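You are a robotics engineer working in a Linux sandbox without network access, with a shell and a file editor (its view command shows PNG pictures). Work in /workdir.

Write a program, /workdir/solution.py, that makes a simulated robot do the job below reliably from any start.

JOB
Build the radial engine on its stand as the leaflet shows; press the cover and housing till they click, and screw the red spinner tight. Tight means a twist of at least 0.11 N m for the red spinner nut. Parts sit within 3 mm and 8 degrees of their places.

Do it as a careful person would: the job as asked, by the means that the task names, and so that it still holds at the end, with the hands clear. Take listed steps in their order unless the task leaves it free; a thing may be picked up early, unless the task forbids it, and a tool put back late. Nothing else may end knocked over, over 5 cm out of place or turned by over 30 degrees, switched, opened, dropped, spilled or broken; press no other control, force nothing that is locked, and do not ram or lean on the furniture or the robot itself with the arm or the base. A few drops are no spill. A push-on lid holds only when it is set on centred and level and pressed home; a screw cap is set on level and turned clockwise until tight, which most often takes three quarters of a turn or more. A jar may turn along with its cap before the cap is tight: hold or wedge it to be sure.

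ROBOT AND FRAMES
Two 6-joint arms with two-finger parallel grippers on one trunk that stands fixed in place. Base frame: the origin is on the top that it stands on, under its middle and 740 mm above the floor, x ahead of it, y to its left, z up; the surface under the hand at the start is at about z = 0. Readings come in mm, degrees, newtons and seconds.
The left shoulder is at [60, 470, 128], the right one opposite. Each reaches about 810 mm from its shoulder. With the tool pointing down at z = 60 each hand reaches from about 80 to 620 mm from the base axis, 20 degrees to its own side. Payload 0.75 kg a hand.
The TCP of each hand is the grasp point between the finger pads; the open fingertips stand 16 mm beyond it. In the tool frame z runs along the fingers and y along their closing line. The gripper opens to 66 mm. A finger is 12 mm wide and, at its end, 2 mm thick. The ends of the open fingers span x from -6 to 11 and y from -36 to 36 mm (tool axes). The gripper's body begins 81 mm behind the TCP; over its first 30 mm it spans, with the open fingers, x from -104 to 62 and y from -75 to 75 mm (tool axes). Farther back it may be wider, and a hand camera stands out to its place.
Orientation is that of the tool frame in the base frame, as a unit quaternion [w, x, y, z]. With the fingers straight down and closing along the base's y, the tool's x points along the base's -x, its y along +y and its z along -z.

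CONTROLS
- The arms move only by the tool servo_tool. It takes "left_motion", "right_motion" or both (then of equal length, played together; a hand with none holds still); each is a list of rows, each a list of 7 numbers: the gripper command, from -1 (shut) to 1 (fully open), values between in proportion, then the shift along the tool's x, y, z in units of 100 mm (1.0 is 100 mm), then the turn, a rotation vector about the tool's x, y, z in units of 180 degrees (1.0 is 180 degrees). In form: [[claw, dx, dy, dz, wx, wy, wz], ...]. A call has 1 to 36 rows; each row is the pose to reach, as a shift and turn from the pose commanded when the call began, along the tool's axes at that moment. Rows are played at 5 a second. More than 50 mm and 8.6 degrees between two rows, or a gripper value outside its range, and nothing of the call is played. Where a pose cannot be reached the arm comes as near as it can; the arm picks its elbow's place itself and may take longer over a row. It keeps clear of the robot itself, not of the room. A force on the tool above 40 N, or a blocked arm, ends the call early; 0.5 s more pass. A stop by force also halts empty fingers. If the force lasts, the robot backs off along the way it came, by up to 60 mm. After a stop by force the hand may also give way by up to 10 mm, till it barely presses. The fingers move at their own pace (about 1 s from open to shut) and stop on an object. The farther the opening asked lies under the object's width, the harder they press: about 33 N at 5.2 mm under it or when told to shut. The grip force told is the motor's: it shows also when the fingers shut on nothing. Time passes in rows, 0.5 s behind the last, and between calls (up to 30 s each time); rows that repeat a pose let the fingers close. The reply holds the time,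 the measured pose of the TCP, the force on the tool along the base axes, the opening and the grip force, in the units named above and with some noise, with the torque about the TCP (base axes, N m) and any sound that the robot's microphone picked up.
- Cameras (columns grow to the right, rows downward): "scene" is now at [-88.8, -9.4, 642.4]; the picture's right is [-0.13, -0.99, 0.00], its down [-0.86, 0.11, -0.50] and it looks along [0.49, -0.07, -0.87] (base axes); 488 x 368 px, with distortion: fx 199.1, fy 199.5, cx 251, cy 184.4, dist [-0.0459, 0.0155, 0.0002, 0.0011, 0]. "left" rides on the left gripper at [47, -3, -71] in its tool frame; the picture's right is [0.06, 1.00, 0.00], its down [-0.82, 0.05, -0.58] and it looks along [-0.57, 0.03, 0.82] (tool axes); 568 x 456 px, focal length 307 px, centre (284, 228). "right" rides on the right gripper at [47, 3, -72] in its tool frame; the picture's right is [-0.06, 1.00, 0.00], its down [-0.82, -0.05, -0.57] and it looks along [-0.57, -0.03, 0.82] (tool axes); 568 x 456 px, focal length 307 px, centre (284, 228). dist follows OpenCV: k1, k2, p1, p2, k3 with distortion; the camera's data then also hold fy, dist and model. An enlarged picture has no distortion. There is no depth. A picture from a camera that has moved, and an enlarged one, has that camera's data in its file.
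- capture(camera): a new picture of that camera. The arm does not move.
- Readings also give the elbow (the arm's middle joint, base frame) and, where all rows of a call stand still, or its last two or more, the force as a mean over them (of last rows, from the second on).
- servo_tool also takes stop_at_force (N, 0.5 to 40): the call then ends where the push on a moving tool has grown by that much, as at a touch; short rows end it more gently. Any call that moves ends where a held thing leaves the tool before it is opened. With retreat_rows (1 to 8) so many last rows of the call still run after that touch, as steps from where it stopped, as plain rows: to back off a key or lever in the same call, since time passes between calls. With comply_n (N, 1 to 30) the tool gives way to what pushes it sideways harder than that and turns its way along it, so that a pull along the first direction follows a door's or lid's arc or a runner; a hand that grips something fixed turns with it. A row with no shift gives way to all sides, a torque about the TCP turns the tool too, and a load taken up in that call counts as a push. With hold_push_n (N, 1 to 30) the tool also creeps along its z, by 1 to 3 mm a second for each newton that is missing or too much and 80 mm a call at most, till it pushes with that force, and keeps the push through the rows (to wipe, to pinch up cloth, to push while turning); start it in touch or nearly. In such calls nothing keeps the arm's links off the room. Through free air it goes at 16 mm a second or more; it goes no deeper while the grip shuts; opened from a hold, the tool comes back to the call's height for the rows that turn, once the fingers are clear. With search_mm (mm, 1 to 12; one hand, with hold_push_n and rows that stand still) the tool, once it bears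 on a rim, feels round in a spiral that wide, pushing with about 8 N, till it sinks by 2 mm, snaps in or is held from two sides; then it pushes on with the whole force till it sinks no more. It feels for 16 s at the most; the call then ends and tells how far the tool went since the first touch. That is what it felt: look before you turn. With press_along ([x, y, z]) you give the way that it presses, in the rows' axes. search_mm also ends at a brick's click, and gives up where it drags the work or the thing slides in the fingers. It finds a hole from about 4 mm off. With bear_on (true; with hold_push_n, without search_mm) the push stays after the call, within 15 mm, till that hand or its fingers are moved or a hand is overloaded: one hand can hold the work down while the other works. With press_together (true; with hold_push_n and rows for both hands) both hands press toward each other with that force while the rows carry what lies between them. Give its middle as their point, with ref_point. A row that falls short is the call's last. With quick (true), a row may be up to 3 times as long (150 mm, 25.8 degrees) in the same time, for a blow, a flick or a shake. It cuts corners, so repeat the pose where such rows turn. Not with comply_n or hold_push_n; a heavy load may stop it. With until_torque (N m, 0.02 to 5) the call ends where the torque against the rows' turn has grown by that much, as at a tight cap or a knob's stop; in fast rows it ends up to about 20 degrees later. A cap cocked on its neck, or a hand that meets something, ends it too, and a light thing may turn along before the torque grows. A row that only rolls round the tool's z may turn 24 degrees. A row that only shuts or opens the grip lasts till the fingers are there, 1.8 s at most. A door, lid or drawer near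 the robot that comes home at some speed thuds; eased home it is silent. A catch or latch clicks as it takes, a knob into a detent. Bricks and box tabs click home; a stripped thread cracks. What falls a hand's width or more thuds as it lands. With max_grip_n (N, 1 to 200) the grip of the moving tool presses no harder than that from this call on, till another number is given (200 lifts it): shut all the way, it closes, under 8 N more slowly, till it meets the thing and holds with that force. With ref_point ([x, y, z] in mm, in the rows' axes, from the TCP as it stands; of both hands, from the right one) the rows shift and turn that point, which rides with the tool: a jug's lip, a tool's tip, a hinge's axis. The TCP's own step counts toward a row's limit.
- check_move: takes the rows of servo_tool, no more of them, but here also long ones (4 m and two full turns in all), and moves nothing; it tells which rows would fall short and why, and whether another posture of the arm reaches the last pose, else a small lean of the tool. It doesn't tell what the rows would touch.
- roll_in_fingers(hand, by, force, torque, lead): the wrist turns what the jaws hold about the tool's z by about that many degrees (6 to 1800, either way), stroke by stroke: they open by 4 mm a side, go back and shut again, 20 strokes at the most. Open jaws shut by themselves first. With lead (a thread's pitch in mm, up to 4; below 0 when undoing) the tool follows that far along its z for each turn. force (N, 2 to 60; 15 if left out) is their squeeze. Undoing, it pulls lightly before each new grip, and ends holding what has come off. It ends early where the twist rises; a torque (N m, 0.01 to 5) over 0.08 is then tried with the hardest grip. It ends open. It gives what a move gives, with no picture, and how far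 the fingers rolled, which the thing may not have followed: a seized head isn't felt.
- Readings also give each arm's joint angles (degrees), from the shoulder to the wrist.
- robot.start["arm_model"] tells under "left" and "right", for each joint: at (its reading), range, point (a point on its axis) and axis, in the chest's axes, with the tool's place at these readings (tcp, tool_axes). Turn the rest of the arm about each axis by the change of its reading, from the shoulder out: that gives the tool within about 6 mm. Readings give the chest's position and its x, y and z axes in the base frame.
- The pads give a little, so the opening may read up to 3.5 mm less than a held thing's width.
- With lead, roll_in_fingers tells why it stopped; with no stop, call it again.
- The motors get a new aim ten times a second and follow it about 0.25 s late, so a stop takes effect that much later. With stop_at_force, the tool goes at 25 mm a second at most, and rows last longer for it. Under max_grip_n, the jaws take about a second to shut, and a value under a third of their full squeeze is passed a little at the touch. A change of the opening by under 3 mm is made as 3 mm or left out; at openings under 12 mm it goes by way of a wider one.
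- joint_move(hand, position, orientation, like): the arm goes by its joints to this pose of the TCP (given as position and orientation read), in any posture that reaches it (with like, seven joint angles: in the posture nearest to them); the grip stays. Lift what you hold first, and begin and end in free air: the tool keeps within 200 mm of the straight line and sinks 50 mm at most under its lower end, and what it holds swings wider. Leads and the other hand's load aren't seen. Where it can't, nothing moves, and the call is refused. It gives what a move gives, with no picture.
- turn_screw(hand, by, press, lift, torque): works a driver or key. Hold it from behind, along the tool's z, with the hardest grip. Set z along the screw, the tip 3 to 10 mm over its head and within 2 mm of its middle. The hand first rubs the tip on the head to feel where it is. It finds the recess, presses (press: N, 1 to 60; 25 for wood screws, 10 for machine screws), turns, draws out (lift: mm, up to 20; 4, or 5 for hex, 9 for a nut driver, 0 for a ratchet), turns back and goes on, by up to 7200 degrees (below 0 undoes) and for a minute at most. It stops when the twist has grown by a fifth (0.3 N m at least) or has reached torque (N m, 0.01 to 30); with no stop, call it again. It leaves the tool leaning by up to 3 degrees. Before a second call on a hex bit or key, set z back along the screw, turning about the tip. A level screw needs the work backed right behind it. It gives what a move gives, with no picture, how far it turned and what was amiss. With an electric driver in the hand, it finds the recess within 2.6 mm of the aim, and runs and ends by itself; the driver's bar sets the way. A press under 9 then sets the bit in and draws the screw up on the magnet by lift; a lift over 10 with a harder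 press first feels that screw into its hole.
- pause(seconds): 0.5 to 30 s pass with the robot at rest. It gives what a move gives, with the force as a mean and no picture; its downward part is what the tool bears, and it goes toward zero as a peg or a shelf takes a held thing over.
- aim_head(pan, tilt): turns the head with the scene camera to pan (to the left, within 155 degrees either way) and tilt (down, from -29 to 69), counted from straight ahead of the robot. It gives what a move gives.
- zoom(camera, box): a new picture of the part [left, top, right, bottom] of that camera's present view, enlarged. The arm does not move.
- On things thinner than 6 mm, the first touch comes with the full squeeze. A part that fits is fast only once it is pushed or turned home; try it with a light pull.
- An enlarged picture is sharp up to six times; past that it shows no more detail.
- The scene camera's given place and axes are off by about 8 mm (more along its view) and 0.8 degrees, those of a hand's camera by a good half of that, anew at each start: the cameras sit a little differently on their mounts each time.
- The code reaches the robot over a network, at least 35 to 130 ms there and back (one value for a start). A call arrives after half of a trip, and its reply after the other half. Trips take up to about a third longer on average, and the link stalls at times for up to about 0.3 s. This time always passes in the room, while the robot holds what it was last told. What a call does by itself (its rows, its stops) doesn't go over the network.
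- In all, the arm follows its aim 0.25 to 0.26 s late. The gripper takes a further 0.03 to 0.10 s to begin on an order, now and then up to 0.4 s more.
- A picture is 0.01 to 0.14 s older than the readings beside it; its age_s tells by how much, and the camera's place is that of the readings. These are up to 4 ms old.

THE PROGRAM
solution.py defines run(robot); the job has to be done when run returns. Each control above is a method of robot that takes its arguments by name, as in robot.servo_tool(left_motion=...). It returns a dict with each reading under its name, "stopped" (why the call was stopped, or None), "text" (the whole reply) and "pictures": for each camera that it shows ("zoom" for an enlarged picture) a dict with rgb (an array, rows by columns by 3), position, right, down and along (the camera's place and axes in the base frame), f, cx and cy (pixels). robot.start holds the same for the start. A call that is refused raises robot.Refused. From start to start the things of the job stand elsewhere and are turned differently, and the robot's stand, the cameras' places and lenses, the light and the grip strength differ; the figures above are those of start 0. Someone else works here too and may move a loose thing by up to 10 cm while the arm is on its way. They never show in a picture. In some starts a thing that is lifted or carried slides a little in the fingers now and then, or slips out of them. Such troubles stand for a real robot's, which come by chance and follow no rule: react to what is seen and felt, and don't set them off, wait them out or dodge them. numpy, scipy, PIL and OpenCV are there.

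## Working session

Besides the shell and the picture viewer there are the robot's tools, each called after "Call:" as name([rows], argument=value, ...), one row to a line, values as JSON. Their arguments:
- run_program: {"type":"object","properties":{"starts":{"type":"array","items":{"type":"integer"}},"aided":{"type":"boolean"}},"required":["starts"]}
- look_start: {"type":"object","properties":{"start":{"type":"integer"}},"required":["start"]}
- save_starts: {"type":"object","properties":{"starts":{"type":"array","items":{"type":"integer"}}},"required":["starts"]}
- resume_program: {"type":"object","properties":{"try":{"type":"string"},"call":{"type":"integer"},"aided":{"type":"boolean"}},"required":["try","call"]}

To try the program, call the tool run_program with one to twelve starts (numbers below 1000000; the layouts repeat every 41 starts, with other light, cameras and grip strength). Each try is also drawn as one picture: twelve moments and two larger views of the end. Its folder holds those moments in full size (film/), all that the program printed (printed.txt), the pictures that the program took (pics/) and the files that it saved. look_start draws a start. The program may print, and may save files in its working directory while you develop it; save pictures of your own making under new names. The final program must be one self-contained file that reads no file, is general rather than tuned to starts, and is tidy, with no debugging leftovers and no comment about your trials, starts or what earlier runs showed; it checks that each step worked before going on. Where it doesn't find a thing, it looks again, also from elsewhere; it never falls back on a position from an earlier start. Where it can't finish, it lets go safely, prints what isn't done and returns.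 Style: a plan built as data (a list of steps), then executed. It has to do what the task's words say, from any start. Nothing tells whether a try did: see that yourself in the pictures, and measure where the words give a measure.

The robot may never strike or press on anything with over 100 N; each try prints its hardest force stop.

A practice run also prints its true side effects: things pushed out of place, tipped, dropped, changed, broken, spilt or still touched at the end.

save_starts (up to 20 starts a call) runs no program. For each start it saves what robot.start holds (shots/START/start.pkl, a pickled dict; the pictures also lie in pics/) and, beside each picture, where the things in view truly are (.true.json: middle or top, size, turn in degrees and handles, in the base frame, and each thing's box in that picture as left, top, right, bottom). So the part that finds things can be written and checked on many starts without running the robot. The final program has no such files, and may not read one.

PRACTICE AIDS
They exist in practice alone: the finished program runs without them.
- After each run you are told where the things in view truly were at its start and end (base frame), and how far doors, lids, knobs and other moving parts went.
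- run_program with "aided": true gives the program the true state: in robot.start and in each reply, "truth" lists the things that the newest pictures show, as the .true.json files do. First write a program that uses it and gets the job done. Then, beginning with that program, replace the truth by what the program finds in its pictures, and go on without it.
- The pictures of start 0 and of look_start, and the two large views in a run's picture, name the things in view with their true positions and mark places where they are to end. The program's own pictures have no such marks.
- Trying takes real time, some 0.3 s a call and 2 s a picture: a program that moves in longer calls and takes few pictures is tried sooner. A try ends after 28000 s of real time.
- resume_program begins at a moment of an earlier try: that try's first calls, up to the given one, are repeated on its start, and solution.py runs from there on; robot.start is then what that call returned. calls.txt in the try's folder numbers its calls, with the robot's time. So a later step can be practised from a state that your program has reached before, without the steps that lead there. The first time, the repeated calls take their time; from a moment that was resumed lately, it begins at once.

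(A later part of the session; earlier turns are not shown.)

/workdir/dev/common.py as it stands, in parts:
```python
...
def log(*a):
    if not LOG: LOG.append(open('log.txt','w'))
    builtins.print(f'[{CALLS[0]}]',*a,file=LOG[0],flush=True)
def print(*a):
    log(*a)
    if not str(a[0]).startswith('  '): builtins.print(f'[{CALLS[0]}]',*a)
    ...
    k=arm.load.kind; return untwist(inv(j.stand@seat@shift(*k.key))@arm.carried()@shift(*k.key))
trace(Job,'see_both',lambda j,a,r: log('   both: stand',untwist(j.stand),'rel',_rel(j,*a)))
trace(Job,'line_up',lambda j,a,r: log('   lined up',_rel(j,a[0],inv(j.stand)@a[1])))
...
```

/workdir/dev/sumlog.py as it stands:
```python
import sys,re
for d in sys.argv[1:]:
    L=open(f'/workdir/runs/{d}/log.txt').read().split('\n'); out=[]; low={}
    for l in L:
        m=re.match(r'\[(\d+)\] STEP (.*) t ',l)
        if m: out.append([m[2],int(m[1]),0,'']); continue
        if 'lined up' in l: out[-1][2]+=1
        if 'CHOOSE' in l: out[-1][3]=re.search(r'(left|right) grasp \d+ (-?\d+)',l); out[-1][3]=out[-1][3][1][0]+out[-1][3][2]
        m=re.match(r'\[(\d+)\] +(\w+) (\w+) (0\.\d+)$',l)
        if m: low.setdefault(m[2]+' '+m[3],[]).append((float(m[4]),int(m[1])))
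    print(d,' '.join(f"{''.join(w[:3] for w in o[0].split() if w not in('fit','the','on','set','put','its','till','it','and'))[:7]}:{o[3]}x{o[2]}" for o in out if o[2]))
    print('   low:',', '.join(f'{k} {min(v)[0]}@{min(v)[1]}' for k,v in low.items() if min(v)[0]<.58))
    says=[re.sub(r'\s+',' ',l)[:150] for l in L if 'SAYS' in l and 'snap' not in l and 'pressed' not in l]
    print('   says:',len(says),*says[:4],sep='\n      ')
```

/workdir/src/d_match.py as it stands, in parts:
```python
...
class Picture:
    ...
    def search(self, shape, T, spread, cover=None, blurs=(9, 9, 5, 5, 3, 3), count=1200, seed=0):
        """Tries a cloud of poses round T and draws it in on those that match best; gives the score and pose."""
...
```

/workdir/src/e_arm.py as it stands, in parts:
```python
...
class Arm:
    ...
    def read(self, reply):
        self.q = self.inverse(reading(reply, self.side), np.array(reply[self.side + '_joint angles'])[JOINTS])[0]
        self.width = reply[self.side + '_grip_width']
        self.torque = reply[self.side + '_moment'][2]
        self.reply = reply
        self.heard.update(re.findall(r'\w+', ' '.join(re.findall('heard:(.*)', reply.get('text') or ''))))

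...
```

Call:
run_program(starts=[123,126,131,138,139,140,142,125,132,127,124,137], aided=true)

```text
start 123: the program ran to its end; ended at 909 s after 838 calls; force stops 0; side effects: none; picture: runs/040_start123/film.png
truly, at the start (base frame, mm): finned cylinder middle [412.0, 372.0, 18.0], turned -38.0 degrees; finned cylinder middle [519.0, 304.0, 17.0], turned 137.0 degrees; finned cylinder middle [423.0, 230.0, 18.0], turned 6.0 degrees; finned cylinder middle [315.0, 415.0, 18.0], turned -14.0 degrees; finned cylinder middle [310.0, 301.0, 18.0], turned -84.0 degrees; finned cylinder middle [320.0, 209.0, 18.0], turned 93.0 degrees; finned cylinder middle [225.0, 386.0, 18.0], turned -36.0 degrees; planet gear middle [331.0, -182.0, 12.0], turned -91.0 degrees; planet gear middle [404.0, -396.0, 12.0], turned -107.0 degrees; wooden propeller middle [171.0, -311.0, 9.0], turned -166.0 degrees; crankcase cover middle [434.0, -141.0, 18.0], turned -2.0 degrees; blue gear housing middle [482.0, -351.0, 37.0], turned 112.0 degrees; red spinner nut middle [256.0, -90.0, 21.0], turned 94.0 degrees; engine stand middle [372.0, 15.0, 40.0], turned -90.0 degrees; cream work board middle [355.0, 15.0, 3.0], turned -90.0 degrees; radial engine leaflet middle [630.0, 15.0, 133.0], turned -90.0 degrees
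truly, at the end (base frame, mm): finned cylinder middle [410.0, 64.0, 58.0], turned 51.0 degrees; finned cylinder middle [358.0, 76.0, 58.0], turned 101.0 degrees; finned cylinder middle [357.0, -44.0, 58.0], turned -103.0 degrees; finned cylinder middle [315.0, -11.0, 58.0], turned -154.0 degrees; finned cylinder middle [433.0, 16.0, 58.0], turned 0.0 degrees; finned cylinder middle [409.0, -33.0, 58.0], turned -52.0 degrees; finned cylinder middle [315.0, 43.0, 58.0], turned 154.0 degrees; wooden propeller middle [371.0, 15.0, 127.0], turned 87.0 degrees; crankcase cover middle [371.0, 16.0, 80.0], turned 88.0 degrees; blue gear housing middle [372.0, 15.0, 110.0], turned 131.0 degrees; red spinner nut middle [372.0, 15.0, 150.0], turned -88.0 degrees; putty pack middle [309.0, -655.0, 14.0], turned -90.0 degrees; grass pack middle [241.0, -655.0, 12.0], turned -91.0 degrees; red tray middle [300.0, 665.0, 14.0], turned -90.0 degrees; pigment set middle [171.0, -668.0, 17.0], turned -92.0 degrees; address label middle [330.0, -810.0, 75.0], turned -90.0 degrees
[669] put down spinner [233.19 -72.32   5.     0.     0.   -20.12]
[811] The spinner took 0.30 N m.
[838] The engine is built.
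[838] end t 908.5 real 2444

start 126: the program ran to its end; ended at 963 s after 804 calls; force stops 0; side effects: none; picture: runs/040_start126/film.png
truly, at the start (base frame, mm): finned cylinder middle [330.0, 456.0, 16.0], turned -57.0 degrees; finned cylinder middle [462.0, 324.0, 18.0], turned -105.0 degrees; finned cylinder middle [354.0, 238.0, 18.0], turned 157.0 degrees; finned cylinder middle [473.0, 448.0, 17.0], turned 89.0 degrees; finned cylinder middle [528.0, 329.0, 16.0], turned 76.0 degrees; finned cylinder middle [342.0, 149.0, 18.0], turned -123.0 degrees; finned cylinder middle [222.0, 312.0, 18.0], turned 75.0 degrees; planet gear middle [481.0, 54.0, 12.0], turned 84.0 degrees; planet gear middle [525.0, -371.0, 10.0], turned -108.0 degrees; planet gear middle [323.0, -399.0, 12.0], turned 138.0 degrees; planet gear middle [323.0, -243.0, 12.0], turned -125.0 degrees; wooden propeller middle [176.0, -316.0, 7.0], turned -91.0 degrees; crankcase cover middle [420.0, -198.0, 18.0], turned -117.0 degrees; blue gear housing middle [427.0, -344.0, 37.0], turned -101.0 degrees; red spinner nut middle [277.0, 250.0, 21.0], turned -138.0 degrees; engine stand middle [372.0, 15.0, 40.0], turned -90.0 degrees
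truly, at the end (base frame, mm): finned cylinder middle [411.0, 65.0, 58.0], turned 51.0 degrees; finned cylinder middle [411.0, -32.0, 58.0], turned -52.0 degrees; finned cylinder middle [316.0, -10.0, 58.0], turned -155.0 degrees; finned cylinder middle [359.0, -44.0, 58.0], turned -103.0 degrees; finned cylinder middle [359.0, 77.0, 58.0], turned 103.0 degrees; finned cylinder middle [316.0, 43.0, 58.0], turned 154.0 degrees; finned cylinder middle [434.0, 16.0, 58.0], turned -1.0 degrees; wooden propeller middle [372.0, 16.0, 127.0], turned -92.0 degrees; crankcase cover middle [372.0, 17.0, 80.0], turned -2.0 degrees; blue gear housing middle [372.0, 17.0, 110.0], turned -127.0 degrees; red spinner nut middle [372.0, 17.0, 150.0], turned -12.0 degrees; grass pack middle [241.0, -655.0, 12.0], turned -91.0 degrees; putty pack middle [309.0, -655.0, 14.0], turned -90.0 degrees; red tray middle [300.0, 665.0, 14.0], turned -90.0 degrees; pigment set middle [171.0, -668.0, 17.0], turned -92.0 degrees; address label middle [330.0, -810.0, 75.0], turned -90.0 degrees
[473] Trouble: the fingers do not get round the gear.
[473] failed: fit gear 4
[498] Trouble: the fingers do not get round the gear.
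[498] failed: fit gear 4
[765] The spinner took 0.23 N m.
[804] The engine is built.
[804] end t 963.0 real 2420

start 131: the program ran to its end; ended at 854 s after 784 calls; force stops 0; side effects: none; picture: runs/040_start131/film.png
truly, at the start (base frame, mm): finned cylinder middle [493.0, 461.0, 16.0], turned -66.0 degrees; finned cylinder middle [315.0, 293.0, 18.0], turned 46.0 degrees; finned cylinder middle [448.0, 171.0, 18.0], turned 22.0 degrees; finned cylinder middle [354.0, 420.0, 18.0], turned 25.0 degrees; finned cylinder middle [583.0, 383.0, 13.0], turned -134.0 degrees; finned cylinder middle [497.0, 109.0, 18.0], turned -91.0 degrees; finned cylinder middle [70.0, 174.0, 13.0], turned -131.0 degrees; planet gear middle [330.0, 172.0, 12.0], turned 17.0 degrees; planet gear middle [359.0, -384.0, 12.0], turned -154.0 degrees; planet gear middle [533.0, -244.0, 7.0], turned 73.0 degrees; planet gear middle [312.0, -349.0, 12.0], turned 124.0 degrees; wooden propeller middle [197.0, -212.0, 12.0], turned -58.0 degrees; crankcase cover middle [430.0, -205.0, 18.0], turned -179.0 degrees; blue gear housing middle [455.0, -404.0, 37.0], turned -131.0 degrees; red spinner nut middle [249.0, 105.0, 21.0], turned -154.0 degrees; engine stand middle [372.0, 15.0, 40.0], turned -90.0 degrees
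truly, at the end (base frame, mm): finned cylinder middle [436.0, 16.0, 58.0], turned -1.0 degrees; finned cylinder middle [361.0, 77.0, 58.0], turned 102.0 degrees; finned cylinder middle [413.0, 65.0, 58.0], turned 51.0 degrees; finned cylinder middle [318.0, 44.0, 58.0], turned 154.0 degrees; finned cylinder middle [413.0, -32.0, 58.0], turned -52.0 degrees; finned cylinder middle [360.0, -44.0, 58.0], turned -103.0 degrees; finned cylinder middle [318.0, -10.0, 58.0], turned -155.0 degrees; wooden propeller middle [373.0, 17.0, 127.0], turned 93.0 degrees; crankcase cover middle [374.0, 17.0, 80.0], turned -93.0 degrees; blue gear housing middle [374.0, 17.0, 110.0], turned -97.0 degrees; red spinner nut middle [374.0, 17.0, 150.0], turned 27.0 degrees; putty pack middle [309.0, -655.0, 14.0], turned -90.0 degrees; grass pack middle [241.0, -655.0, 12.0], turned -91.0 degrees; red tray middle [300.0, 665.0, 14.0], turned -90.0 degrees; pigment set middle [171.0, -668.0, 17.0], turned -92.0 degrees; address label middle [330.0, -810.0, 75.0], turned -90.0 degrees
[759] The spinner took 0.12 N m.
[784] The engine is built.
[784] end t 853.8 real 2322

start 138: the program ran to its end; ended at 868 s after 809 calls; force stops 0; side effects: none; picture: runs/040_start138/film.png
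truly, at the start (base frame, mm): finned cylinder middle [380.0, 371.0, 18.0], turned 45.0 degrees; finned cylinder middle [331.0, 308.0, 18.0], turned -5.0 degrees; finned cylinder middle [484.0, 198.0, 18.0], turned 175.0 degrees; finned cylinder middle [513.0, 385.0, 17.0], turned 167.0 degrees; finned cylinder middle [330.0, 253.0, 18.0], turned 92.0 degrees; finned cylinder middle [349.0, 169.0, 18.0], turned 92.0 degrees; finned cylinder middle [210.0, 98.0, 18.0], turned 107.0 degrees; planet gear middle [334.0, -99.0, 12.0], turned 119.0 degrees; planet gear middle [349.0, -284.0, 12.0], turned -126.0 degrees; planet gear middle [403.0, -320.0, 12.0], turned 159.0 degrees; planet gear middle [447.0, -400.0, 12.0], turned -23.0 degrees; wooden propeller middle [193.0, -260.0, 12.0], turned -20.0 degrees; crankcase cover middle [435.0, -170.0, 18.0], turned 119.0 degrees; blue gear housing middle [336.0, -425.0, 36.0], turned -81.0 degrees; red spinner nut middle [157.0, 95.0, 16.0], turned -105.0 degrees; engine stand middle [372.0, 15.0, 40.0], turned -90.0 degrees
truly, at the end (base frame, mm): finned cylinder middle [409.0, -34.0, 58.0], turned -52.0 degrees; finned cylinder middle [410.0, 63.0, 58.0], turned 51.0 degrees; finned cylinder middle [358.0, 76.0, 58.0], turned 102.0 degrees; finned cylinder middle [315.0, 42.0, 58.0], turned 154.0 degrees; finned cylinder middle [433.0, 15.0, 58.0], turned 0.0 degrees; finned cylinder middle [315.0, -12.0, 58.0], turned -155.0 degrees; finned cylinder middle [357.0, -46.0, 58.0], turned -102.0 degrees; wooden propeller middle [371.0, 14.0, 127.0], turned -90.0 degrees; crankcase cover middle [371.0, 15.0, 80.0], turned 178.0 degrees; blue gear housing middle [371.0, 15.0, 110.0], turned -119.0 degrees; red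 spinner nut middle [371.0, 15.0, 150.0], turned -69.0 degrees; grass pack middle [241.0, -655.0, 12.0], turned -91.0 degrees; putty pack middle [309.0, -655.0, 14.0], turned -90.0 degrees; red tray middle [300.0, 665.0, 14.0], turned -90.0 degrees; pigment set middle [171.0, -668.0, 17.0], turned -92.0 degrees; address label middle [330.0, -810.0, 75.0], turned -90.0 degrees
[772] The spinner took 0.18 N m.
[809] The engine is built.
[809] end t 868.3 real 2352

start 139: the program ran to its end; ended at 1147 s after 1134 calls; force stops 0; side effects: none; picture: runs/040_start139/film.png
truly, at the start (base frame, mm): finned cylinder middle [362.0, 439.0, 18.0], turned -177.0 degrees; finned cylinder middle [493.0, 392.0, 18.0], turned -104.0 degrees; finned cylinder middle [423.0, 177.0, 18.0], turned 8.0 degrees; finned cylinder middle [475.0, 268.0, 18.0], turned 94.0 degrees; finned cylinder middle [322.0, 360.0, 18.0], turned -110.0 degrees; finned cylinder middle [347.0, 151.0, 18.0], turned -126.0 degrees; finned cylinder middle [239.0, 378.0, 18.0], turned -69.0 degrees; planet gear middle [351.0, -202.0, 12.0], turned -12.0 degrees; planet gear middle [313.0, -266.0, 12.0], turned 147.0 degrees; planet gear middle [398.0, -249.0, 12.0], turned -85.0 degrees; wooden propeller middle [186.0, -189.0, 11.0], turned -87.0 degrees; crankcase cover middle [434.0, -145.0, 18.0], turned 19.0 degrees; blue gear housing middle [440.0, -409.0, 37.0], turned 124.0 degrees; red spinner nut middle [116.0, 236.0, 16.0], turned -146.0 degrees; engine stand middle [372.0, 15.0, 40.0], turned -90.0 degrees; cream work board middle [355.0, 15.0, 3.0], turned -90.0 degrees
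truly, at the end (base frame, mm): finned cylinder middle [432.0, 15.0, 58.0], turned -2.0 degrees; finned cylinder middle [408.0, -32.0, 58.0], turned -52.0 degrees; finned cylinder middle [358.0, 78.0, 58.0], turned 101.0 degrees; finned cylinder middle [356.0, -44.0, 58.0], turned -104.0 degrees; finned cylinder middle [314.0, -9.0, 58.0], turned -155.0 degrees; finned cylinder middle [410.0, 64.0, 58.0], turned 50.0 degrees; finned cylinder middle [315.0, 45.0, 58.0], turned 153.0 degrees; wooden propeller middle [371.0, 17.0, 127.0], turned 87.0 degrees; crankcase cover middle [370.0, 17.0, 80.0], turned 87.0 degrees; blue gear housing middle [370.0, 17.0, 110.0], turned 75.0 degrees; red spinner nut middle [370.0, 17.0, 150.0], turned -109.0 degrees; grass pack middle [241.0, -655.0, 12.0], turned -91.0 degrees; putty pack middle [309.0, -655.0, 14.0], turned -90.0 degrees; pigment set middle [171.0, -668.0, 17.0], turned -92.0 degrees; red tray middle [300.0, 665.0, 14.0], turned -90.0 degrees; address label middle [330.0, -810.0, 75.0], turned -90.0 degrees
[662] Trouble: the gear does not find its way in.
[662] failed: fit gear 4
[672] put down gear [ 252.98  103.96    5.     -0.     -0.   -139.25]
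[1095] The spinner took 0.18 N m.
[1134] The engine is built.
[1134] end t 1146.8 real 3033

start 140: the program ran to its end; ended at 1325 s after 1316 calls; force stops 0; side effects: none; picture: runs/040_start140/film.png
truly, at the start (base frame, mm): finned cylinder middle [350.0, 464.0, 16.0], turned -87.0 degrees; finned cylinder middle [533.0, 318.0, 15.0], turned 99.0 degrees; finned cylinder middle [451.0, 222.0, 18.0], turned -52.0 degrees; finned cylinder middle [462.0, 453.0, 16.0], turned 119.0 degrees; finned cylinder middle [431.0, 370.0, 18.0], turned -66.0 degrees; finned cylinder middle [362.0, 182.0, 18.0], turned 171.0 degrees; finned cylinder middle [227.0, 454.0, 16.0], turned -97.0 degrees; planet gear middle [356.0, -189.0, 12.0], turned -177.0 degrees; planet gear middle [333.0, -427.0, 7.0], turned 169.0 degrees; planet gear middle [372.0, -413.0, 12.0], turned -148.0 degrees; planet gear middle [316.0, -267.0, 12.0], turned -111.0 degrees; wooden propeller middle [220.0, -37.0, 12.0], turned -85.0 degrees; crankcase cover middle [445.0, -190.0, 18.0], turned -90.0 degrees; blue gear housing middle [425.0, -323.0, 37.0], turned 28.0 degrees; red spinner nut middle [208.0, 240.0, 21.0], turned 168.0 degrees; engine stand middle [372.0, 15.0, 40.0], turned -90.0 degrees
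truly, at the end (base frame, mm): finned cylinder middle [318.0, -9.0, 58.0], turned -157.0 degrees; finned cylinder middle [363.0, 77.0, 58.0], turned 100.0 degrees; finned cylinder middle [437.0, 13.0, 58.0], turned -2.0 degrees; finned cylinder middle [359.0, -44.0, 58.0], turned -105.0 degrees; finned cylinder middle [320.0, 44.0, 58.0], turned 153.0 degrees; finned cylinder middle [412.0, -34.0, 58.0], turned -54.0 degrees; finned cylinder middle [415.0, 63.0, 58.0], turned 50.0 degrees; wooden propeller middle [375.0, 16.0, 127.0], turned 92.0 degrees; crankcase cover middle [375.0, 16.0, 80.0], turned -4.0 degrees; blue gear housing middle [375.0, 15.0, 110.0], turned 32.0 degrees; red spinner nut middle [375.0, 15.0, 150.0], turned -3.0 degrees; putty pack middle [309.0, -655.0, 14.0], turned -90.0 degrees; grass pack middle [241.0, -655.0, 12.0], turned -91.0 degrees; red tray middle [300.0, 665.0, 14.0], turned -90.0 degrees; pigment set middle [171.0, -668.0, 17.0], turned -92.0 degrees; address label middle [330.0, -810.0, 75.0], turned -90.0 degrees
[404] Trouble: the cylinder does not find its way in.
[404] failed: fit cylinder 7
[416] put down cylinder [235.99 113.28   5.     0.     0.    39.79]
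[554] Trouble: the cylinder does not find its way in.
[554] failed: fit cylinder 7
[566] put down cylinder [235.78 114.31   5.     0.     0.    39.78]
[702] Trouble: the cylinder does not find its way in.
[702] failed: fit cylinder 7
[714] put down cylinder [236.05 113.51   5.     0.     0.    59.84]
[1266] The spinner took 0.38 N m.
[1316] The engine is built.
[1316] end t 1325.3 real 3275

start 142: the program ran to its end; ended at 905 s after 732 calls; force stops 0; side effects: none; picture: runs/040_start142/film.png
truly, at the start (base frame, mm): finned cylinder middle [423.0, 458.0, 16.0], turned -99.0 degrees; finned cylinder middle [499.0, 358.0, 18.0], turned 139.0 degrees; finned cylinder middle [454.0, 157.0, 18.0], turned 91.0 degrees; finned cylinder middle [535.0, 436.0, 16.0], turned -178.0 degrees; finned cylinder middle [317.0, 308.0, 18.0], turned -22.0 degrees; finned cylinder middle [343.0, 221.0, 18.0], turned 158.0 degrees; finned cylinder middle [263.0, 420.0, 18.0], turned 162.0 degrees; planet gear middle [495.0, 87.0, 12.0], turned 95.0 degrees; planet gear middle [531.0, -300.0, 7.0], turned 139.0 degrees; planet gear middle [472.0, -295.0, 12.0], turned -159.0 degrees; planet gear middle [370.0, -376.0, 12.0], turned 8.0 degrees; wooden propeller middle [181.0, -253.0, 11.0], turned 1.0 degrees; crankcase cover middle [445.0, -190.0, 18.0], turned -90.0 degrees; blue gear housing middle [494.0, -385.0, 37.0], turned 53.0 degrees; red spinner nut middle [299.0, -110.0, 21.0], turned -148.0 degrees; engine stand middle [372.0, 15.0, 40.0], turned -90.0 degrees
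truly, at the end (base frame, mm): finned cylinder middle [316.0, -11.0, 58.0], turned -154.0 degrees; finned cylinder middle [410.0, 64.0, 58.0], turned 52.0 degrees; finned cylinder middle [410.0, -33.0, 58.0], turned -52.0 degrees; finned cylinder middle [433.0, 15.0, 58.0], turned -1.0 degrees; finned cylinder middle [316.0, 42.0, 58.0], turned 154.0 degrees; finned cylinder middle [359.0, 76.0, 58.0], turned 102.0 degrees; finned cylinder middle [358.0, -44.0, 58.0], turned -103.0 degrees; wooden propeller middle [371.0, 15.0, 127.0], turned 87.0 degrees; crankcase cover middle [372.0, 16.0, 80.0], turned -2.0 degrees; blue gear housing middle [372.0, 15.0, 110.0], turned 97.0 degrees; red spinner nut middle [372.0, 15.0, 150.0], turned 40.0 degrees; grass pack middle [241.0, -655.0, 12.0], turned -91.0 degrees; putty pack middle [309.0, -655.0, 14.0], turned -90.0 degrees; pigment set middle [171.0, -668.0, 17.0], turned -92.0 degrees; red tray middle [300.0, 665.0, 14.0], turned -90.0 degrees; address label middle [330.0, -810.0, 75.0], turned -90.0 degrees
[563] put down spinner [247.    14.02   5.     0.     0.    -0.44]
[709] The spinner took 0.21 N m.
[732] The engine is built.
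[732] end t 904.7 real 2541

start 125: the program ran to its end; ended at 975 s after 935 calls; force stops 0; side effects: none; picture: runs/040_start125/film.png
truly, at the start (base frame, mm): finned cylinder middle [517.0, 390.0, 17.0], turned 165.0 degrees; finned cylinder middle [437.0, 355.0, 18.0], turned 93.0 degrees; finned cylinder middle [436.0, 231.0, 18.0], turned -16.0 degrees; finned cylinder middle [471.0, 284.0, 18.0], turned -25.0 degrees; finned cylinder middle [325.0, 306.0, 18.0], turned 59.0 degrees; finned cylinder middle [387.0, 171.0, 18.0], turned -47.0 degrees; finned cylinder middle [245.0, 377.0, 18.0], turned 38.0 degrees; planet gear middle [484.0, -105.0, 12.0], turned -162.0 degrees; planet gear middle [516.0, -236.0, 12.0], turned 149.0 degrees; planet gear middle [350.0, -405.0, 12.0], turned -73.0 degrees; planet gear middle [528.0, -349.0, 9.0], turned 67.0 degrees; wooden propeller middle [212.0, -173.0, 12.0], turned -40.0 degrees; crankcase cover middle [445.0, -190.0, 18.0], turned -90.0 degrees; blue gear housing middle [438.0, -427.0, 35.0], turned 80.0 degrees; red spinner nut middle [194.0, -5.0, 21.0], turned 106.0 degrees; engine stand middle [372.0, 15.0, 40.0], turned -90.0 degrees
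truly, at the end (base frame, mm): finned cylinder middle [358.0, -44.0, 58.0], turned -103.0 degrees; finned cylinder middle [411.0, -32.0, 58.0], turned -51.0 degrees; finned cylinder middle [359.0, 77.0, 58.0], turned 102.0 degrees; finned cylinder middle [435.0, 16.0, 58.0], turned -1.0 degrees; finned cylinder middle [411.0, 65.0, 58.0], turned 51.0 degrees; finned cylinder middle [317.0, 43.0, 58.0], turned 154.0 degrees; finned cylinder middle [316.0, -10.0, 58.0], turned -155.0 degrees; wooden propeller middle [372.0, 16.0, 127.0], turned -91.0 degrees; crankcase cover middle [372.0, 16.0, 80.0], turned -3.0 degrees; blue gear housing middle [372.0, 16.0, 110.0], turned 52.0 degrees; red spinner nut middle [372.0, 16.0, 150.0], turned -118.0 degrees; grass pack middle [241.0, -655.0, 12.0], turned -91.0 degrees; pigment set middle [171.0, -668.0, 17.0], turned -92.0 degrees; putty pack middle [309.0, -655.0, 14.0], turned -90.0 degrees; red tray middle [300.0, 665.0, 14.0], turned -90.0 degrees; address label middle [330.0, -810.0, 75.0], turned -90.0 degrees
[351] Trouble: the cylinder does not find its way in.
[351] failed: fit cylinder 6
[363] put down cylinder [247.98 118.97   5.     0.     0.    20.84]
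[882] The spinner took 0.23 N m.
[935] The engine is built.
[935] end t 974.7 real 2496

start 132: the program ran to its end; ended at 842 s after 756 calls; force stops 0; side effects: none; picture: runs/040_start132/film.png
truly, at the start (base frame, mm): finned cylinder middle [314.0, 447.0, 17.0], turned 137.0 degrees; finned cylinder middle [499.0, 288.0, 18.0], turned 26.0 degrees; finned cylinder middle [453.0, 163.0, 18.0], turned -13.0 degrees; finned cylinder middle [346.0, 366.0, 18.0], turned 125.0 degrees; finned cylinder middle [452.0, 409.0, 18.0], turned -15.0 degrees; finned cylinder middle [452.0, 226.0, 18.0], turned -26.0 degrees; finned cylinder middle [311.0, 210.0, 18.0], turned -148.0 degrees; planet gear middle [336.0, -130.0, 12.0], turned 31.0 degrees; planet gear middle [364.0, -391.0, 12.0], turned 108.0 degrees; planet gear middle [348.0, -264.0, 12.0], turned -90.0 degrees; planet gear middle [396.0, -344.0, 12.0], turned -171.0 degrees; wooden propeller middle [205.0, -229.0, 12.0], turned -23.0 degrees; crankcase cover middle [445.0, -190.0, 18.0], turned -90.0 degrees; blue gear housing middle [503.0, -313.0, 37.0], turned -21.0 degrees; red spinner nut middle [184.0, -42.0, 19.0], turned -153.0 degrees; engine stand middle [372.0, 15.0, 40.0], turned -90.0 degrees
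truly, at the end (base frame, mm): finned cylinder middle [411.0, 64.0, 58.0], turned 51.0 degrees; finned cylinder middle [410.0, -34.0, 58.0], turned -52.0 degrees; finned cylinder middle [358.0, 76.0, 58.0], turned 103.0 degrees; finned cylinder middle [316.0, 42.0, 58.0], turned 154.0 degrees; finned cylinder middle [316.0, -11.0, 58.0], turned -155.0 degrees; finned cylinder middle [358.0, -45.0, 58.0], turned -103.0 degrees; finned cylinder middle [434.0, 15.0, 58.0], turned -1.0 degrees; wooden propeller middle [371.0, 15.0, 127.0], turned 91.0 degrees; crankcase cover middle [371.0, 15.0, 80.0], turned -2.0 degrees; blue gear housing middle [371.0, 15.0, 110.0], turned -39.0 degrees; red spinner nut middle [371.0, 15.0, 150.0], turned 0.0 degrees; grass pack middle [241.0, -655.0, 12.0], turned -91.0 degrees; putty pack middle [309.0, -655.0, 14.0], turned -90.0 degrees; red tray middle [300.0, 665.0, 14.0], turned -90.0 degrees; pigment set middle [171.0, -668.0, 17.0], turned -92.0 degrees; address label middle [330.0, -810.0, 75.0], turned -90.0 degrees
[717] The spinner took 0.14 N m.
[756] The engine is built.
[756] end t 841.5 real 2173

start 127: the program ran to its end; ended at 833 s after 746 calls; force stops 0; side effects: none; picture: runs/040_start127/film.png
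truly, at the start (base frame, mm): finned cylinder middle [538.0, 364.0, 16.0], turned 163.0 degrees; finned cylinder middle [508.0, 436.0, 17.0], turned 108.0 degrees; finned cylinder middle [413.0, 204.0, 18.0], turned -143.0 degrees; finned cylinder middle [382.0, 363.0, 18.0], turned -166.0 degrees; finned cylinder middle [331.0, 286.0, 18.0], turned -18.0 degrees; finned cylinder middle [341.0, 172.0, 18.0], turned 73.0 degrees; finned cylinder middle [243.0, 363.0, 18.0], turned 142.0 degrees; planet gear middle [344.0, -107.0, 12.0], turned -44.0 degrees; planet gear middle [381.0, -337.0, 12.0], turned 159.0 degrees; planet gear middle [343.0, -394.0, 12.0], turned -96.0 degrees; wooden propeller middle [244.0, -371.0, 12.0], turned 84.0 degrees; crankcase cover middle [445.0, -190.0, 18.0], turned -90.0 degrees; blue gear housing middle [499.0, -369.0, 37.0], turned -123.0 degrees; red spinner nut middle [213.0, 264.0, 21.0], turned -16.0 degrees; engine stand middle [372.0, 15.0, 40.0], turned -90.0 degrees; cream work board middle [355.0, 15.0, 3.0], turned -90.0 degrees
truly, at the end (base frame, mm): finned cylinder middle [315.0, -10.0, 58.0], turned -155.0 degrees; finned cylinder middle [433.0, 16.0, 58.0], turned 1.0 degrees; finned cylinder middle [409.0, -33.0, 58.0], turned -52.0 degrees; finned cylinder middle [315.0, 43.0, 58.0], turned 155.0 degrees; finned cylinder middle [357.0, 77.0, 58.0], turned 103.0 degrees; finned cylinder middle [410.0, 64.0, 58.0], turned 51.0 degrees; finned cylinder middle [357.0, -44.0, 58.0], turned -103.0 degrees; wooden propeller middle [371.0, 16.0, 127.0], turned 86.0 degrees; crankcase cover middle [371.0, 16.0, 80.0], turned -3.0 degrees; blue gear housing middle [371.0, 16.0, 110.0], turned -151.0 degrees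; red spinner nut middle [371.0, 16.0, 150.0], turned 125.0 degrees; grass pack middle [241.0, -655.0, 12.0], turned -91.0 degrees; putty pack middle [309.0, -655.0, 14.0], turned -90.0 degrees; red tray middle [300.0, 665.0, 14.0], turned -90.0 degrees; pigment set middle [171.0, -668.0, 17.0], turned -92.0 degrees; address label middle [330.0, -810.0, 75.0], turned -90.0 degrees
[723] The spinner took 0.17 N m.
[746] The engine is built.
[746] end t 833.4 real 2310

start 124: the program ran to its end; ended at 1134 s after 1009 calls; force stops 0; side effects: none; picture: runs/040_start124/film.png
truly, at the start (base frame, mm): finned cylinder middle [472.0, 289.0, 18.0], turned 92.0 degrees; finned cylinder middle [421.0, 304.0, 18.0], turned -54.0 degrees; finned cylinder middle [491.0, 121.0, 18.0], turned 111.0 degrees; finned cylinder middle [509.0, 403.0, 17.0], turned 176.0 degrees; finned cylinder middle [390.0, 388.0, 18.0], turned 76.0 degrees; finned cylinder middle [398.0, 163.0, 18.0], turned 144.0 degrees; finned cylinder middle [198.0, 255.0, 18.0], turned -84.0 degrees; planet gear middle [363.0, -116.0, 12.0], turned -69.0 degrees; planet gear middle [484.0, -253.0, 12.0], turned 129.0 degrees; wooden propeller middle [219.0, -228.0, 12.0], turned -41.0 degrees; crankcase cover middle [464.0, -156.0, 18.0], turned 84.0 degrees; blue gear housing middle [502.0, -362.0, 37.0], turned 135.0 degrees; red spinner nut middle [219.0, 72.0, 21.0], turned -23.0 degrees; engine stand middle [372.0, 15.0, 40.0], turned -90.0 degrees; cream work board middle [355.0, 15.0, 3.0], turned -90.0 degrees; radial engine leaflet middle [630.0, 15.0, 133.0], turned -90.0 degrees
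truly, at the end (base frame, mm): finned cylinder middle [434.0, 67.0, 58.0], turned 57.0 degrees; finned cylinder middle [463.0, 21.0, 58.0], turned 5.0 degrees; finned cylinder middle [381.0, 73.0, 58.0], turned 108.0 degrees; finned cylinder middle [393.0, -47.0, 58.0], turned -98.0 degrees; finned cylinder middle [444.0, -30.0, 58.0], turned -45.0 degrees; finned cylinder middle [348.0, -18.0, 58.0], turned -149.0 degrees; finned cylinder middle [343.0, 36.0, 58.0], turned 160.0 degrees; wooden propeller middle [400.0, 14.0, 127.0], turned -88.0 degrees; crankcase cover middle [401.0, 15.0, 80.0], turned -176.0 degrees; blue gear housing middle [401.0, 15.0, 110.0], turned 21.0 degrees; red spinner nut middle [401.0, 15.0, 150.0], turned 19.0 degrees; grass pack middle [241.0, -655.0, 12.0], turned -91.0 degrees; putty pack middle [309.0, -655.0, 14.0], turned -90.0 degrees; red tray middle [300.0, 665.0, 14.0], turned -90.0 degrees; pigment set middle [171.0, -668.0, 17.0], turned -92.0 degrees; address label middle [330.0, -810.0, 75.0], turned -90.0 degrees
[85] Trouble: the cylinder is not where it was.
[85] failed: fit cylinder 2
[188] Trouble: the stand cannot be made out.
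[188] failed: fit cylinder 3
[200] put down cylinder [307.49 300.78   5.     0.     0.    81.17]
[358] Trouble: the cylinder has turned in the fingers.
[358] failed: fit cylinder 6
[368] put down cylinder [286.41 -90.95   5.     0.     0.     5.48]
[768] put down spinner [250.64 302.42   5.     0.     0.    65.22]
[787] put down spinner [251.27 303.18   5.     0.     0.     5.09]
[973] The spinner took 0.17 N m.
[1009] The engine is built.
[1009] end t 1133.5 real 3087

start 137: the program ran to its end; ended at 829 s after 728 calls; force stops 0; side effects: none; picture: runs/040_start137/film.png
truly, at the start (base frame, mm): finned cylinder middle [430.0, 447.0, 17.0], turned -146.0 degrees; finned cylinder middle [330.0, 261.0, 18.0], turned 178.0 degrees; finned cylinder middle [446.0, 139.0, 18.0], turned 149.0 degrees; finned cylinder middle [341.0, 333.0, 18.0], turned 96.0 degrees; finned cylinder middle [497.0, 414.0, 18.0], turned 77.0 degrees; finned cylinder middle [417.0, 217.0, 18.0], turned 151.0 degrees; finned cylinder middle [304.0, 423.0, 18.0], turned 151.0 degrees; planet gear middle [441.0, -107.0, 12.0], turned 69.0 degrees; planet gear middle [328.0, -273.0, 12.0], turned 54.0 degrees; planet gear middle [402.0, -361.0, 12.0], turned -21.0 degrees; planet gear middle [387.0, -295.0, 12.0], turned -12.0 degrees; wooden propeller middle [210.0, -275.0, 12.0], turned -62.0 degrees; crankcase cover middle [445.0, -190.0, 18.0], turned -90.0 degrees; blue gear housing middle [478.0, -371.0, 37.0], turned 158.0 degrees; red spinner nut middle [195.0, 93.0, 21.0], turned -55.0 degrees; engine stand middle [372.0, 15.0, 40.0], turned -90.0 degrees
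truly, at the end (base frame, mm): finned cylinder middle [410.0, -33.0, 58.0], turned -52.0 degrees; finned cylinder middle [316.0, 43.0, 58.0], turned 153.0 degrees; finned cylinder middle [316.0, -11.0, 58.0], turned -155.0 degrees; finned cylinder middle [357.0, -45.0, 58.0], turned -103.0 degrees; finned cylinder middle [411.0, 64.0, 58.0], turned 51.0 degrees; finned cylinder middle [433.0, 15.0, 58.0], turned -1.0 degrees; finned cylinder middle [359.0, 76.0, 58.0], turned 102.0 degrees; wooden propeller middle [372.0, 15.0, 127.0], turned -93.0 degrees; crankcase cover middle [371.0, 16.0, 80.0], turned -3.0 degrees; blue gear housing middle [372.0, 15.0, 110.0], turned -165.0 degrees; red spinner nut middle [372.0, 15.0, 150.0], turned -90.0 degrees; grass pack middle [241.0, -655.0, 12.0], turned -91.0 degrees; putty pack middle [309.0, -655.0, 14.0], turned -90.0 degrees; pigment set middle [171.0, -668.0, 17.0], turned -92.0 degrees; red tray middle [300.0, 665.0, 14.0], turned -90.0 degrees; address label middle [330.0, -810.0, 75.0], turned -90.0 degrees
[705] The spinner took 0.30 N m.
[728] The engine is built.
[728] end t 829.4 real 2350
```

```bash
cd /workdir; python3 dev/sumlog.py $(cd runs; ls -d 040_*) | grep -v "^      [0-9]*$\|says:\|torque grew"; cat > dev/tight.py <<'E'
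import re,glob,sys,numpy as np
for d in sorted(glob.glob(f'/workdir/runs/{sys.argv[1]}_start*')):
    L=open(d+'/log.txt').read()
    if 'STEP screw' not in L: continue
    L=L[L.index('STEP screw'):].split('\n'); fr=[]; out=[]; down=[]; last=None
    for l in L:
        m=re.search(r'roll \((?:np.float64\()?(-?[\d.]+)\)?, ([\d.]+)\) (\w+) (\S+) (\S+) (\S+)',l)
        if m:
            a,pace,ok,q,t,z=m.groups(); t=float(t); last=pace
            if pace=='22': fr.append(abs(t))
            elif pace=='12': down.append(f'{abs(t):.2f}' if ok=='True' else 'STOP')
            else: out.append([abs(t) if ok=='True' else None,float(z),''])
        m=re.search(r'nut-housing (\S+)',l)
        if m and last=='3.2': out[-1][2]=m[1]
        if m and last=='12': down.append(f'<{m[1]}>')
        m=re.search(r'push \((\d+),\) \[ *\S+ +\S+ +(\S+?) *\]',l)
        if m: out.append(f'|{m[1]}@{float(m[2]):.0f}')
        if 'took' in l: break
    f=np.median(fr)
    print(d[-12:],f'fr {f:.2f} down',*down[-4:],'\n      ',*[o if isinstance(o,str) else ('STOP' if o[0] is None else f'{(o[0]-f)*100:.0f}')+f'({o[1]-135:.0f})<{o[2][:-2]}>' for o in out])
E
python3 dev/tight.py 040
```

```text
040_start123 cyl1:l0x1 cyl2:l0x1 cyl3:l0x6 cyl4:l0x1 cyl5:l18x1 cyl6:l18x2 cyl7:l18x1 cov:r10x1 gea1:r-10x1 gea2:r-10x1 gea3:r-18x1 gea4:r18x6 hou:r-10x1 pro:r-18x1 staspit:l0x1
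   low: see_load cylinder 0.48@287, see_engine stand 0.55@739, see_load spinner 0.5@709
      [706] servo_tool SAYS ['heard: pop']
040_start124 cyl1:l0x1 cyl2:l0x1 cyl3:l18x2 cyl3:l-18x1 cyl4:l18x1 cyl5:l18x2 cyl6:r0x1 cyl7:l-10x1 cov:r10x1 gea1:r-10x2 gea2:r-10x2 gea3:r-18x2 gea4:r-18x2 hou:r-18x1 pro:r-18x2 staspit:l0x1
   low: locate cylinder 0.14@85, see_load cylinder 0.49@304, see_engine stand 0.21@188, see_load spinner 0.57@822
      [818] joint_move SAYS ['heard: pop, pop']
040_start125 cyl1:l0x1 cyl2:l0x1 cyl3:l0x1 cyl4:l0x1 cyl5:l10x1 cyl6:l18x10 cyl6:l18x3 cyl7:l-10x1 cov:r10x1 gea1:r-10x2 gea2:r-10x1 gea3:r-18x2 gea4:r-18x1 hou:r-10x1 pro:r-18x1 staspit:l0x1
   low: see_engine stand 0.49@415
      [774] servo_tool SAYS ['heard: pop']
040_start126 cyl1:l0x1 cyl2:l0x1 cyl3:l0x2 cyl4:l-10x1 cyl5:l18x1 cyl6:l18x1 cyl7:l18x2 cov:r10x1 gea1:r-10x1 gea2:r-10x1 gea3:r-18x1 gea4:l0x1 hou:r-10x1 pro:r-18x1 staspit:l0x1
   low: see_engine stand 0.51@246
040_start127 cyl1:l0x1 cyl2:l0x1 cyl3:l0x1 cyl4:l10x1 cyl5:l18x1 cyl6:l-18x1 cyl7:l10x1 cov:r10x1 gea1:r-10x1 gea2:r-10x1 gea3:r18x3 gea4:r-18x2 hou:r-10x1 pro:r-18x1 staspit:l0x1
   low: see_engine stand 0.49@444, see_load gear 0.57@379
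040_start131 cyl1:l0x1 cyl2:l0x1 cyl3:l0x1 cyl4:l0x1 cyl5:l10x1 cyl6:l18x4 cyl7:l18x1 cov:r10x4 gea1:r-10x1 gea2:r-10x1 gea3:l10x3 gea4:r-18x1 hou:r-10x2 pro:r-18x1 staspit:l0x1
   low: see_engine stand 0.49@234
040_start132 cyl1:l0x1 cyl2:l0x2 cyl3:l0x1 cyl4:l-10x1 cyl5:l18x1 cyl6:l18x1 cyl7:l18x1 cov:r10x1 gea1:r-10x1 gea2:r-10x1 gea3:r18x2 gea4:r-18x1 hou:r-10x1 pro:r-18x1 staspit:l0x1
   low: see_engine stand 0.53@449
040_start137 cyl1:l0x1 cyl2:l0x1 cyl3:l-10x1 cyl4:l18x1 cyl5:l18x1 cyl6:l-18x2 cyl7:l-26x1 cov:r10x1 gea1:r-10x1 gea2:r-10x1 gea3:r18x1 gea4:r-18x1 hou:r-10x1 pro:r-18x1 staspit:l0x1
   low: see_engine stand 0.44@649
      [583] servo_tool SAYS ['heard: pop']
040_start138 cyl1:l0x1 cyl2:l0x1 cyl3:r10x1 cyl4:l0x1 cyl5:l18x2 cyl6:l18x1 cyl7:l0x3 cov:r10x2 gea1:r0x1 gea2:r-10x1 gea3:r-10x1 gea4:r-18x2 hou:r-10x4 pro:r-10x1 staspit:l0x1
   low: see_engine stand 0.5@732
040_start139 cyl1:l0x1 cyl2:l0x1 cyl3:l0x1 cyl4:l0x2 cyl5:l18x6 cyl6:l18x3 cyl7:l-18x1 cov:r10x4 gea1:r-26x1 gea2:r-10x1 gea3:r18x1 gea4:r18x10 gea4:l10x9 hou:r-10x10 pro:r-10x1 staspit:l0x1
   low: see_load cylinder 0.51@268, see_engine stand 0.45@170, see_seat cover 0.57@449, see_load spinner 0.54@986
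040_start140 cyl1:l0x1 cyl2:l0x1 cyl3:l0x2 cyl4:l-18x1 cyl5:l10x1 cyl6:l18x1 cyl7:l18x10 cyl7:l18x10 cyl7:l18x10 cyl7:l18x2 cov:r10x1 gea1:r-10x1 gea2:r-10x1 gea3:r18x3 gea4:r-18x3 hou:r-10x7 pro:l10x1 staspit:l0x1
   low: see_engine stand 0.46@350
      [1198] servo_tool SAYS ['heard: pop']
      [1265] servo_tool SAYS ['heard: pop']
040_start142 cyl1:l0x1 cyl2:l0x1 cyl3:l0x1 cyl4:l18x1 cyl5:l-18x1 cyl6:l-18x1 cyl7:l-18x1 cov:r10x1 gea1:r-10x1 gea2:r-10x1 gea3:l10x1 gea4:r-10x1 hou:r-10x1 pro:r-18x1 staspit:l0x1
   low: see_engine stand 0.51@623, see_load spinner 0.53@597
      [594] servo_tool SAYS ['heard: pop, pop']
040_start123 fr 0.11 down 0.14 <49.0> STOP <144.0> 
       |9@136 STOP(-0)<141> STOP(0)<141> STOP(0)<140>
040_start124 fr 0.10 down 0.13 <9.0> 0.11 <9.0> 
       |9@138 14(2)<7> 12(2)<358> 8(1)<357> 10(1)<358> 5(1)<357> 4(1)<357> 16(0)<357> 16(0)<357>
040_start125 fr 0.09 down 0.11 <113.0> 0.14 <226.0> 
       |9@137 -6(1)<212> 21(0)<196> 31(-1)<190> 23(-1)<190>
040_start126 fr 0.10 down 0.17 <45.0> 0.24 <116.0> 
       |9@135 11(-1)<115> 23(-2)<115> 26(-2)<114> 22(-3)<115>
040_start127 fr 0.08 down 0.25 <15.0> STOP <276.0> 
       |9@135 16(-3)<276> 17(-4)<275> |9@137 STOP(1)<276>
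040_start131 fr 0.09 down 0.12 <42.0> 0.09 <209.0> 
       |9@136 0(0)<187> 2(0)<162> 12(0)<139> 12(-0)<125> STOP(-0)<124>
040_start132 fr 0.10 down 0.07 <311.0> STOP <41.0> 
       |9@138 14(1)<39> 14(0)<39> 14(-0)<39>
040_start137 fr 0.08 down 0.12 <300.0> 0.10 <340.0> 
       |9@136 1(1)<314> 4(1)<289> 2(1)<264> 2(0)<238> 6(0)<213> 4(0)<187> 5(-0)<161> 2(-0)<135> 3(-1)<107> 15(-1)<83> 39(-2)<75> 5(-4)<75> |9@132 STOP(-4)<75>
040_start138 fr 0.11 down 0.12 <331.0> STOP <53.0> 
       |9@135 16(0)<50> 18(-2)<50> 18(-3)<50>
040_start139 fr 0.10 down 0.08 <98.0> 0.15 <216.0> 
       |9@135 10(-0)<200> 8(-1)<185> 18(-2)<176> 16(-3)<176> 24(-3)<176>
040_start140 fr 0.08 down 0.12 <234.0> 0.14 <46.0> 
       |9@135 3(-0)<22> 6(-0)<357> 18(-1)<333> 38(-2)<324> 54(-3)<324>
040_start142 fr 0.10 down 0.14 <188.0> 0.10 <226.0> 
       |9@135 3(-1)<210> 1(-1)<185> 3(-1)<160> 2(-1)<135> 2(-1)<109> 2(-2)<84> 5(-2)<59> 4(-2)<34> 0(-2)<9> -4(-2)<344> 11(-2)<320> 25(-3)<303> |9@135 21(-2)<303>
```

```bash
cd /workdir && sed -n "/STEP fit cylinder 3/,/STEP fit cylinder 4/p" runs/040_start124/log.txt | cut -c1-170 | grep -v '       true\|^\[[0-9]*\]        [a-z]' | sed 's/both: stand//' | head -60
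```

```text
[138] STEP fit cylinder 3 t 155.4 real 307
[138]   CHOOSE cylinder [435.39 303.3    5.     0.     0.   -70.24] seat -51 left grasp 180 18
[141]       locate cylinder 0.76
[141]   CHOOSE cylinder [436.13 302.18   7.13   0.23  -0.73 -53.93] seat -51 left grasp 180 18
[144]       locate cylinder 0.79
[144]   CHOOSE cylinder [436.23 301.91   6.96  -0.46  -0.53 -54.16] seat -51 left grasp 180 18
[148]    home_in [-0.27  0.26  0.03 -0.12  0.13  0.15] [ 0.5 -0.7  3. ]
[150]    grip (0,) 20.3
[154]       see_load cylinder 0.65
[154]    held [ -2.48   0.02   3.53 -28.96   0.81 177.54] 20.3
[159]    home_in [ 0.33  0.16 -0.41  0.08 -0.17  0.09] [ 0.2 -1.2  2.8]
[161]       see_load cylinder 0.52
[161]    held [ -4.    -0.04   4.43 -27.2    1.09 177.73] 20.3
[161]       see_engine stand 0.78
[161]     [379.    13.91   0.72   0.18   0.23  -0.47] rel [ 1.49  1.25 29.98  0.11 -1.65  0.03]
[165]    lined up [ 0.56  0.04  4.72 -0.1  -0.3   0.1 ]
[166]    sink [8.7] [-0.8  1.7  4.2] load z 65.5
[169]    home_in [-0.16  0.   -0.96 -0.13 -0.04  0.12] [ 0.4 -1.4  2.9]
[171]       see_load cylinder 0.54
[171]    held [ -3.96  -0.04   4.4  -27.26   1.31 177.6 ] 20.3
[171]       see_engine stand 0.63
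[171]     [379.01  13.16   2.27  -0.04   0.13  -0.51] rel [-0.44  0.41 30.9   0.33  0.26  0.1 ]
[173]    lined up [ 0.32 -0.16  3.99 -0.06 -0.4  -0.12]
[174]    sink [8.] [-7.3  9.6  1.5] load z 65.5
[177]       see_load cylinder 0.55
[177]    held [  0.7    0.07   3.55 -60.32   0.78 169.  ] 20.3
[177]       see_engine stand 0.81
[177]     [379.27  14.04   0.15   0.18   0.27  -0.41] rel [-1.13  0.24 19.47 -0.38 20.85 -0.11]
[180]       see_load cylinder 0.65
[180]    held [  4.13  -0.09   2.71 -89.4    0.52 155.1 ] 20.3
[180]       see_engine stand 0.65
[180]     [384.43   8.81   0.43  -0.17   0.26  -0.52] rel [-1.05  0.26 18.89 -0.15 19.04  0.36]
[183]       see_load cylinder 0.71
[183]    held [ -2.23  -1.15  -0.04 -87.72   4.05 150.93] 20.3
[183]       see_engine stand 0.56
[183]     [385.22   3.88   7.85   0.06   0.14   1.53] rel [15.49 17.66 21.69  0.2  -4.44  4.6 ]
[186]    home_in [-1.41 -0.14  0.25 -1.39 -4.18 -0.05] [ 0.2 -0.8  2.2]
[188]       see_load cylinder 0.85
[188]    held [  4.68  -0.19   4.17 -97.89   1.63 150.09] 20.3
[188]       see_engine stand 0.21
[188]       see_engine stand 0.24
[188] Trouble: the stand cannot be made out.
[188] failed: fit cylinder 3
[188] STEP recover t 201.7 real 435
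[195]    home_in [-0.71 -0.04 -1.53  0.33  0.14 -0.17] [-1.5 -2.4  6.9]
[196]    sink [10.8] [-5.1  2.1 28.3] load z 15.3
[198]    grip (30.3,) 30.2
[200] put down cylinder [307.49 300.78   5.     0.     0.    81.17]
[212]    found all stand [406.82   9.33   0.     0.     0.     5.79]
[212] STEP fit cylinder 3 t 227.1 real 500
[212]   CHOOSE cylinder [481.59 201.21   5.     0.     0.   130.35] seat 103 left grasp 180 -18
[215]       locate cylinder 0.66
[215]   CHOOSE cylinder [489.02 202.97   7.02   0.14   0.12 111.43] seat 103 left grasp 180 -18
[218]       locate cylinder 0.67
[218]   CHOOSE cylinder [488.9  203.05   7.67   0.11  -0.02 111.36] seat 103 left grasp 180 -18
[222]    home_in [-0.58  0.25  0.23 -0.13 -0.04 -0.1 ] [-0.3 -0.3  2.4]
[224]    grip (0,) 20.3
[228]       see_load cylinder 0.65
[228]    held [ -2.48   0.14   5.07  27.52  -0.5  177.59] 20.3
[231]    home_in [-0.48  0.12  0.63 -0.09  0.01  0.14] [-0.5 -0.1  3.5]
```

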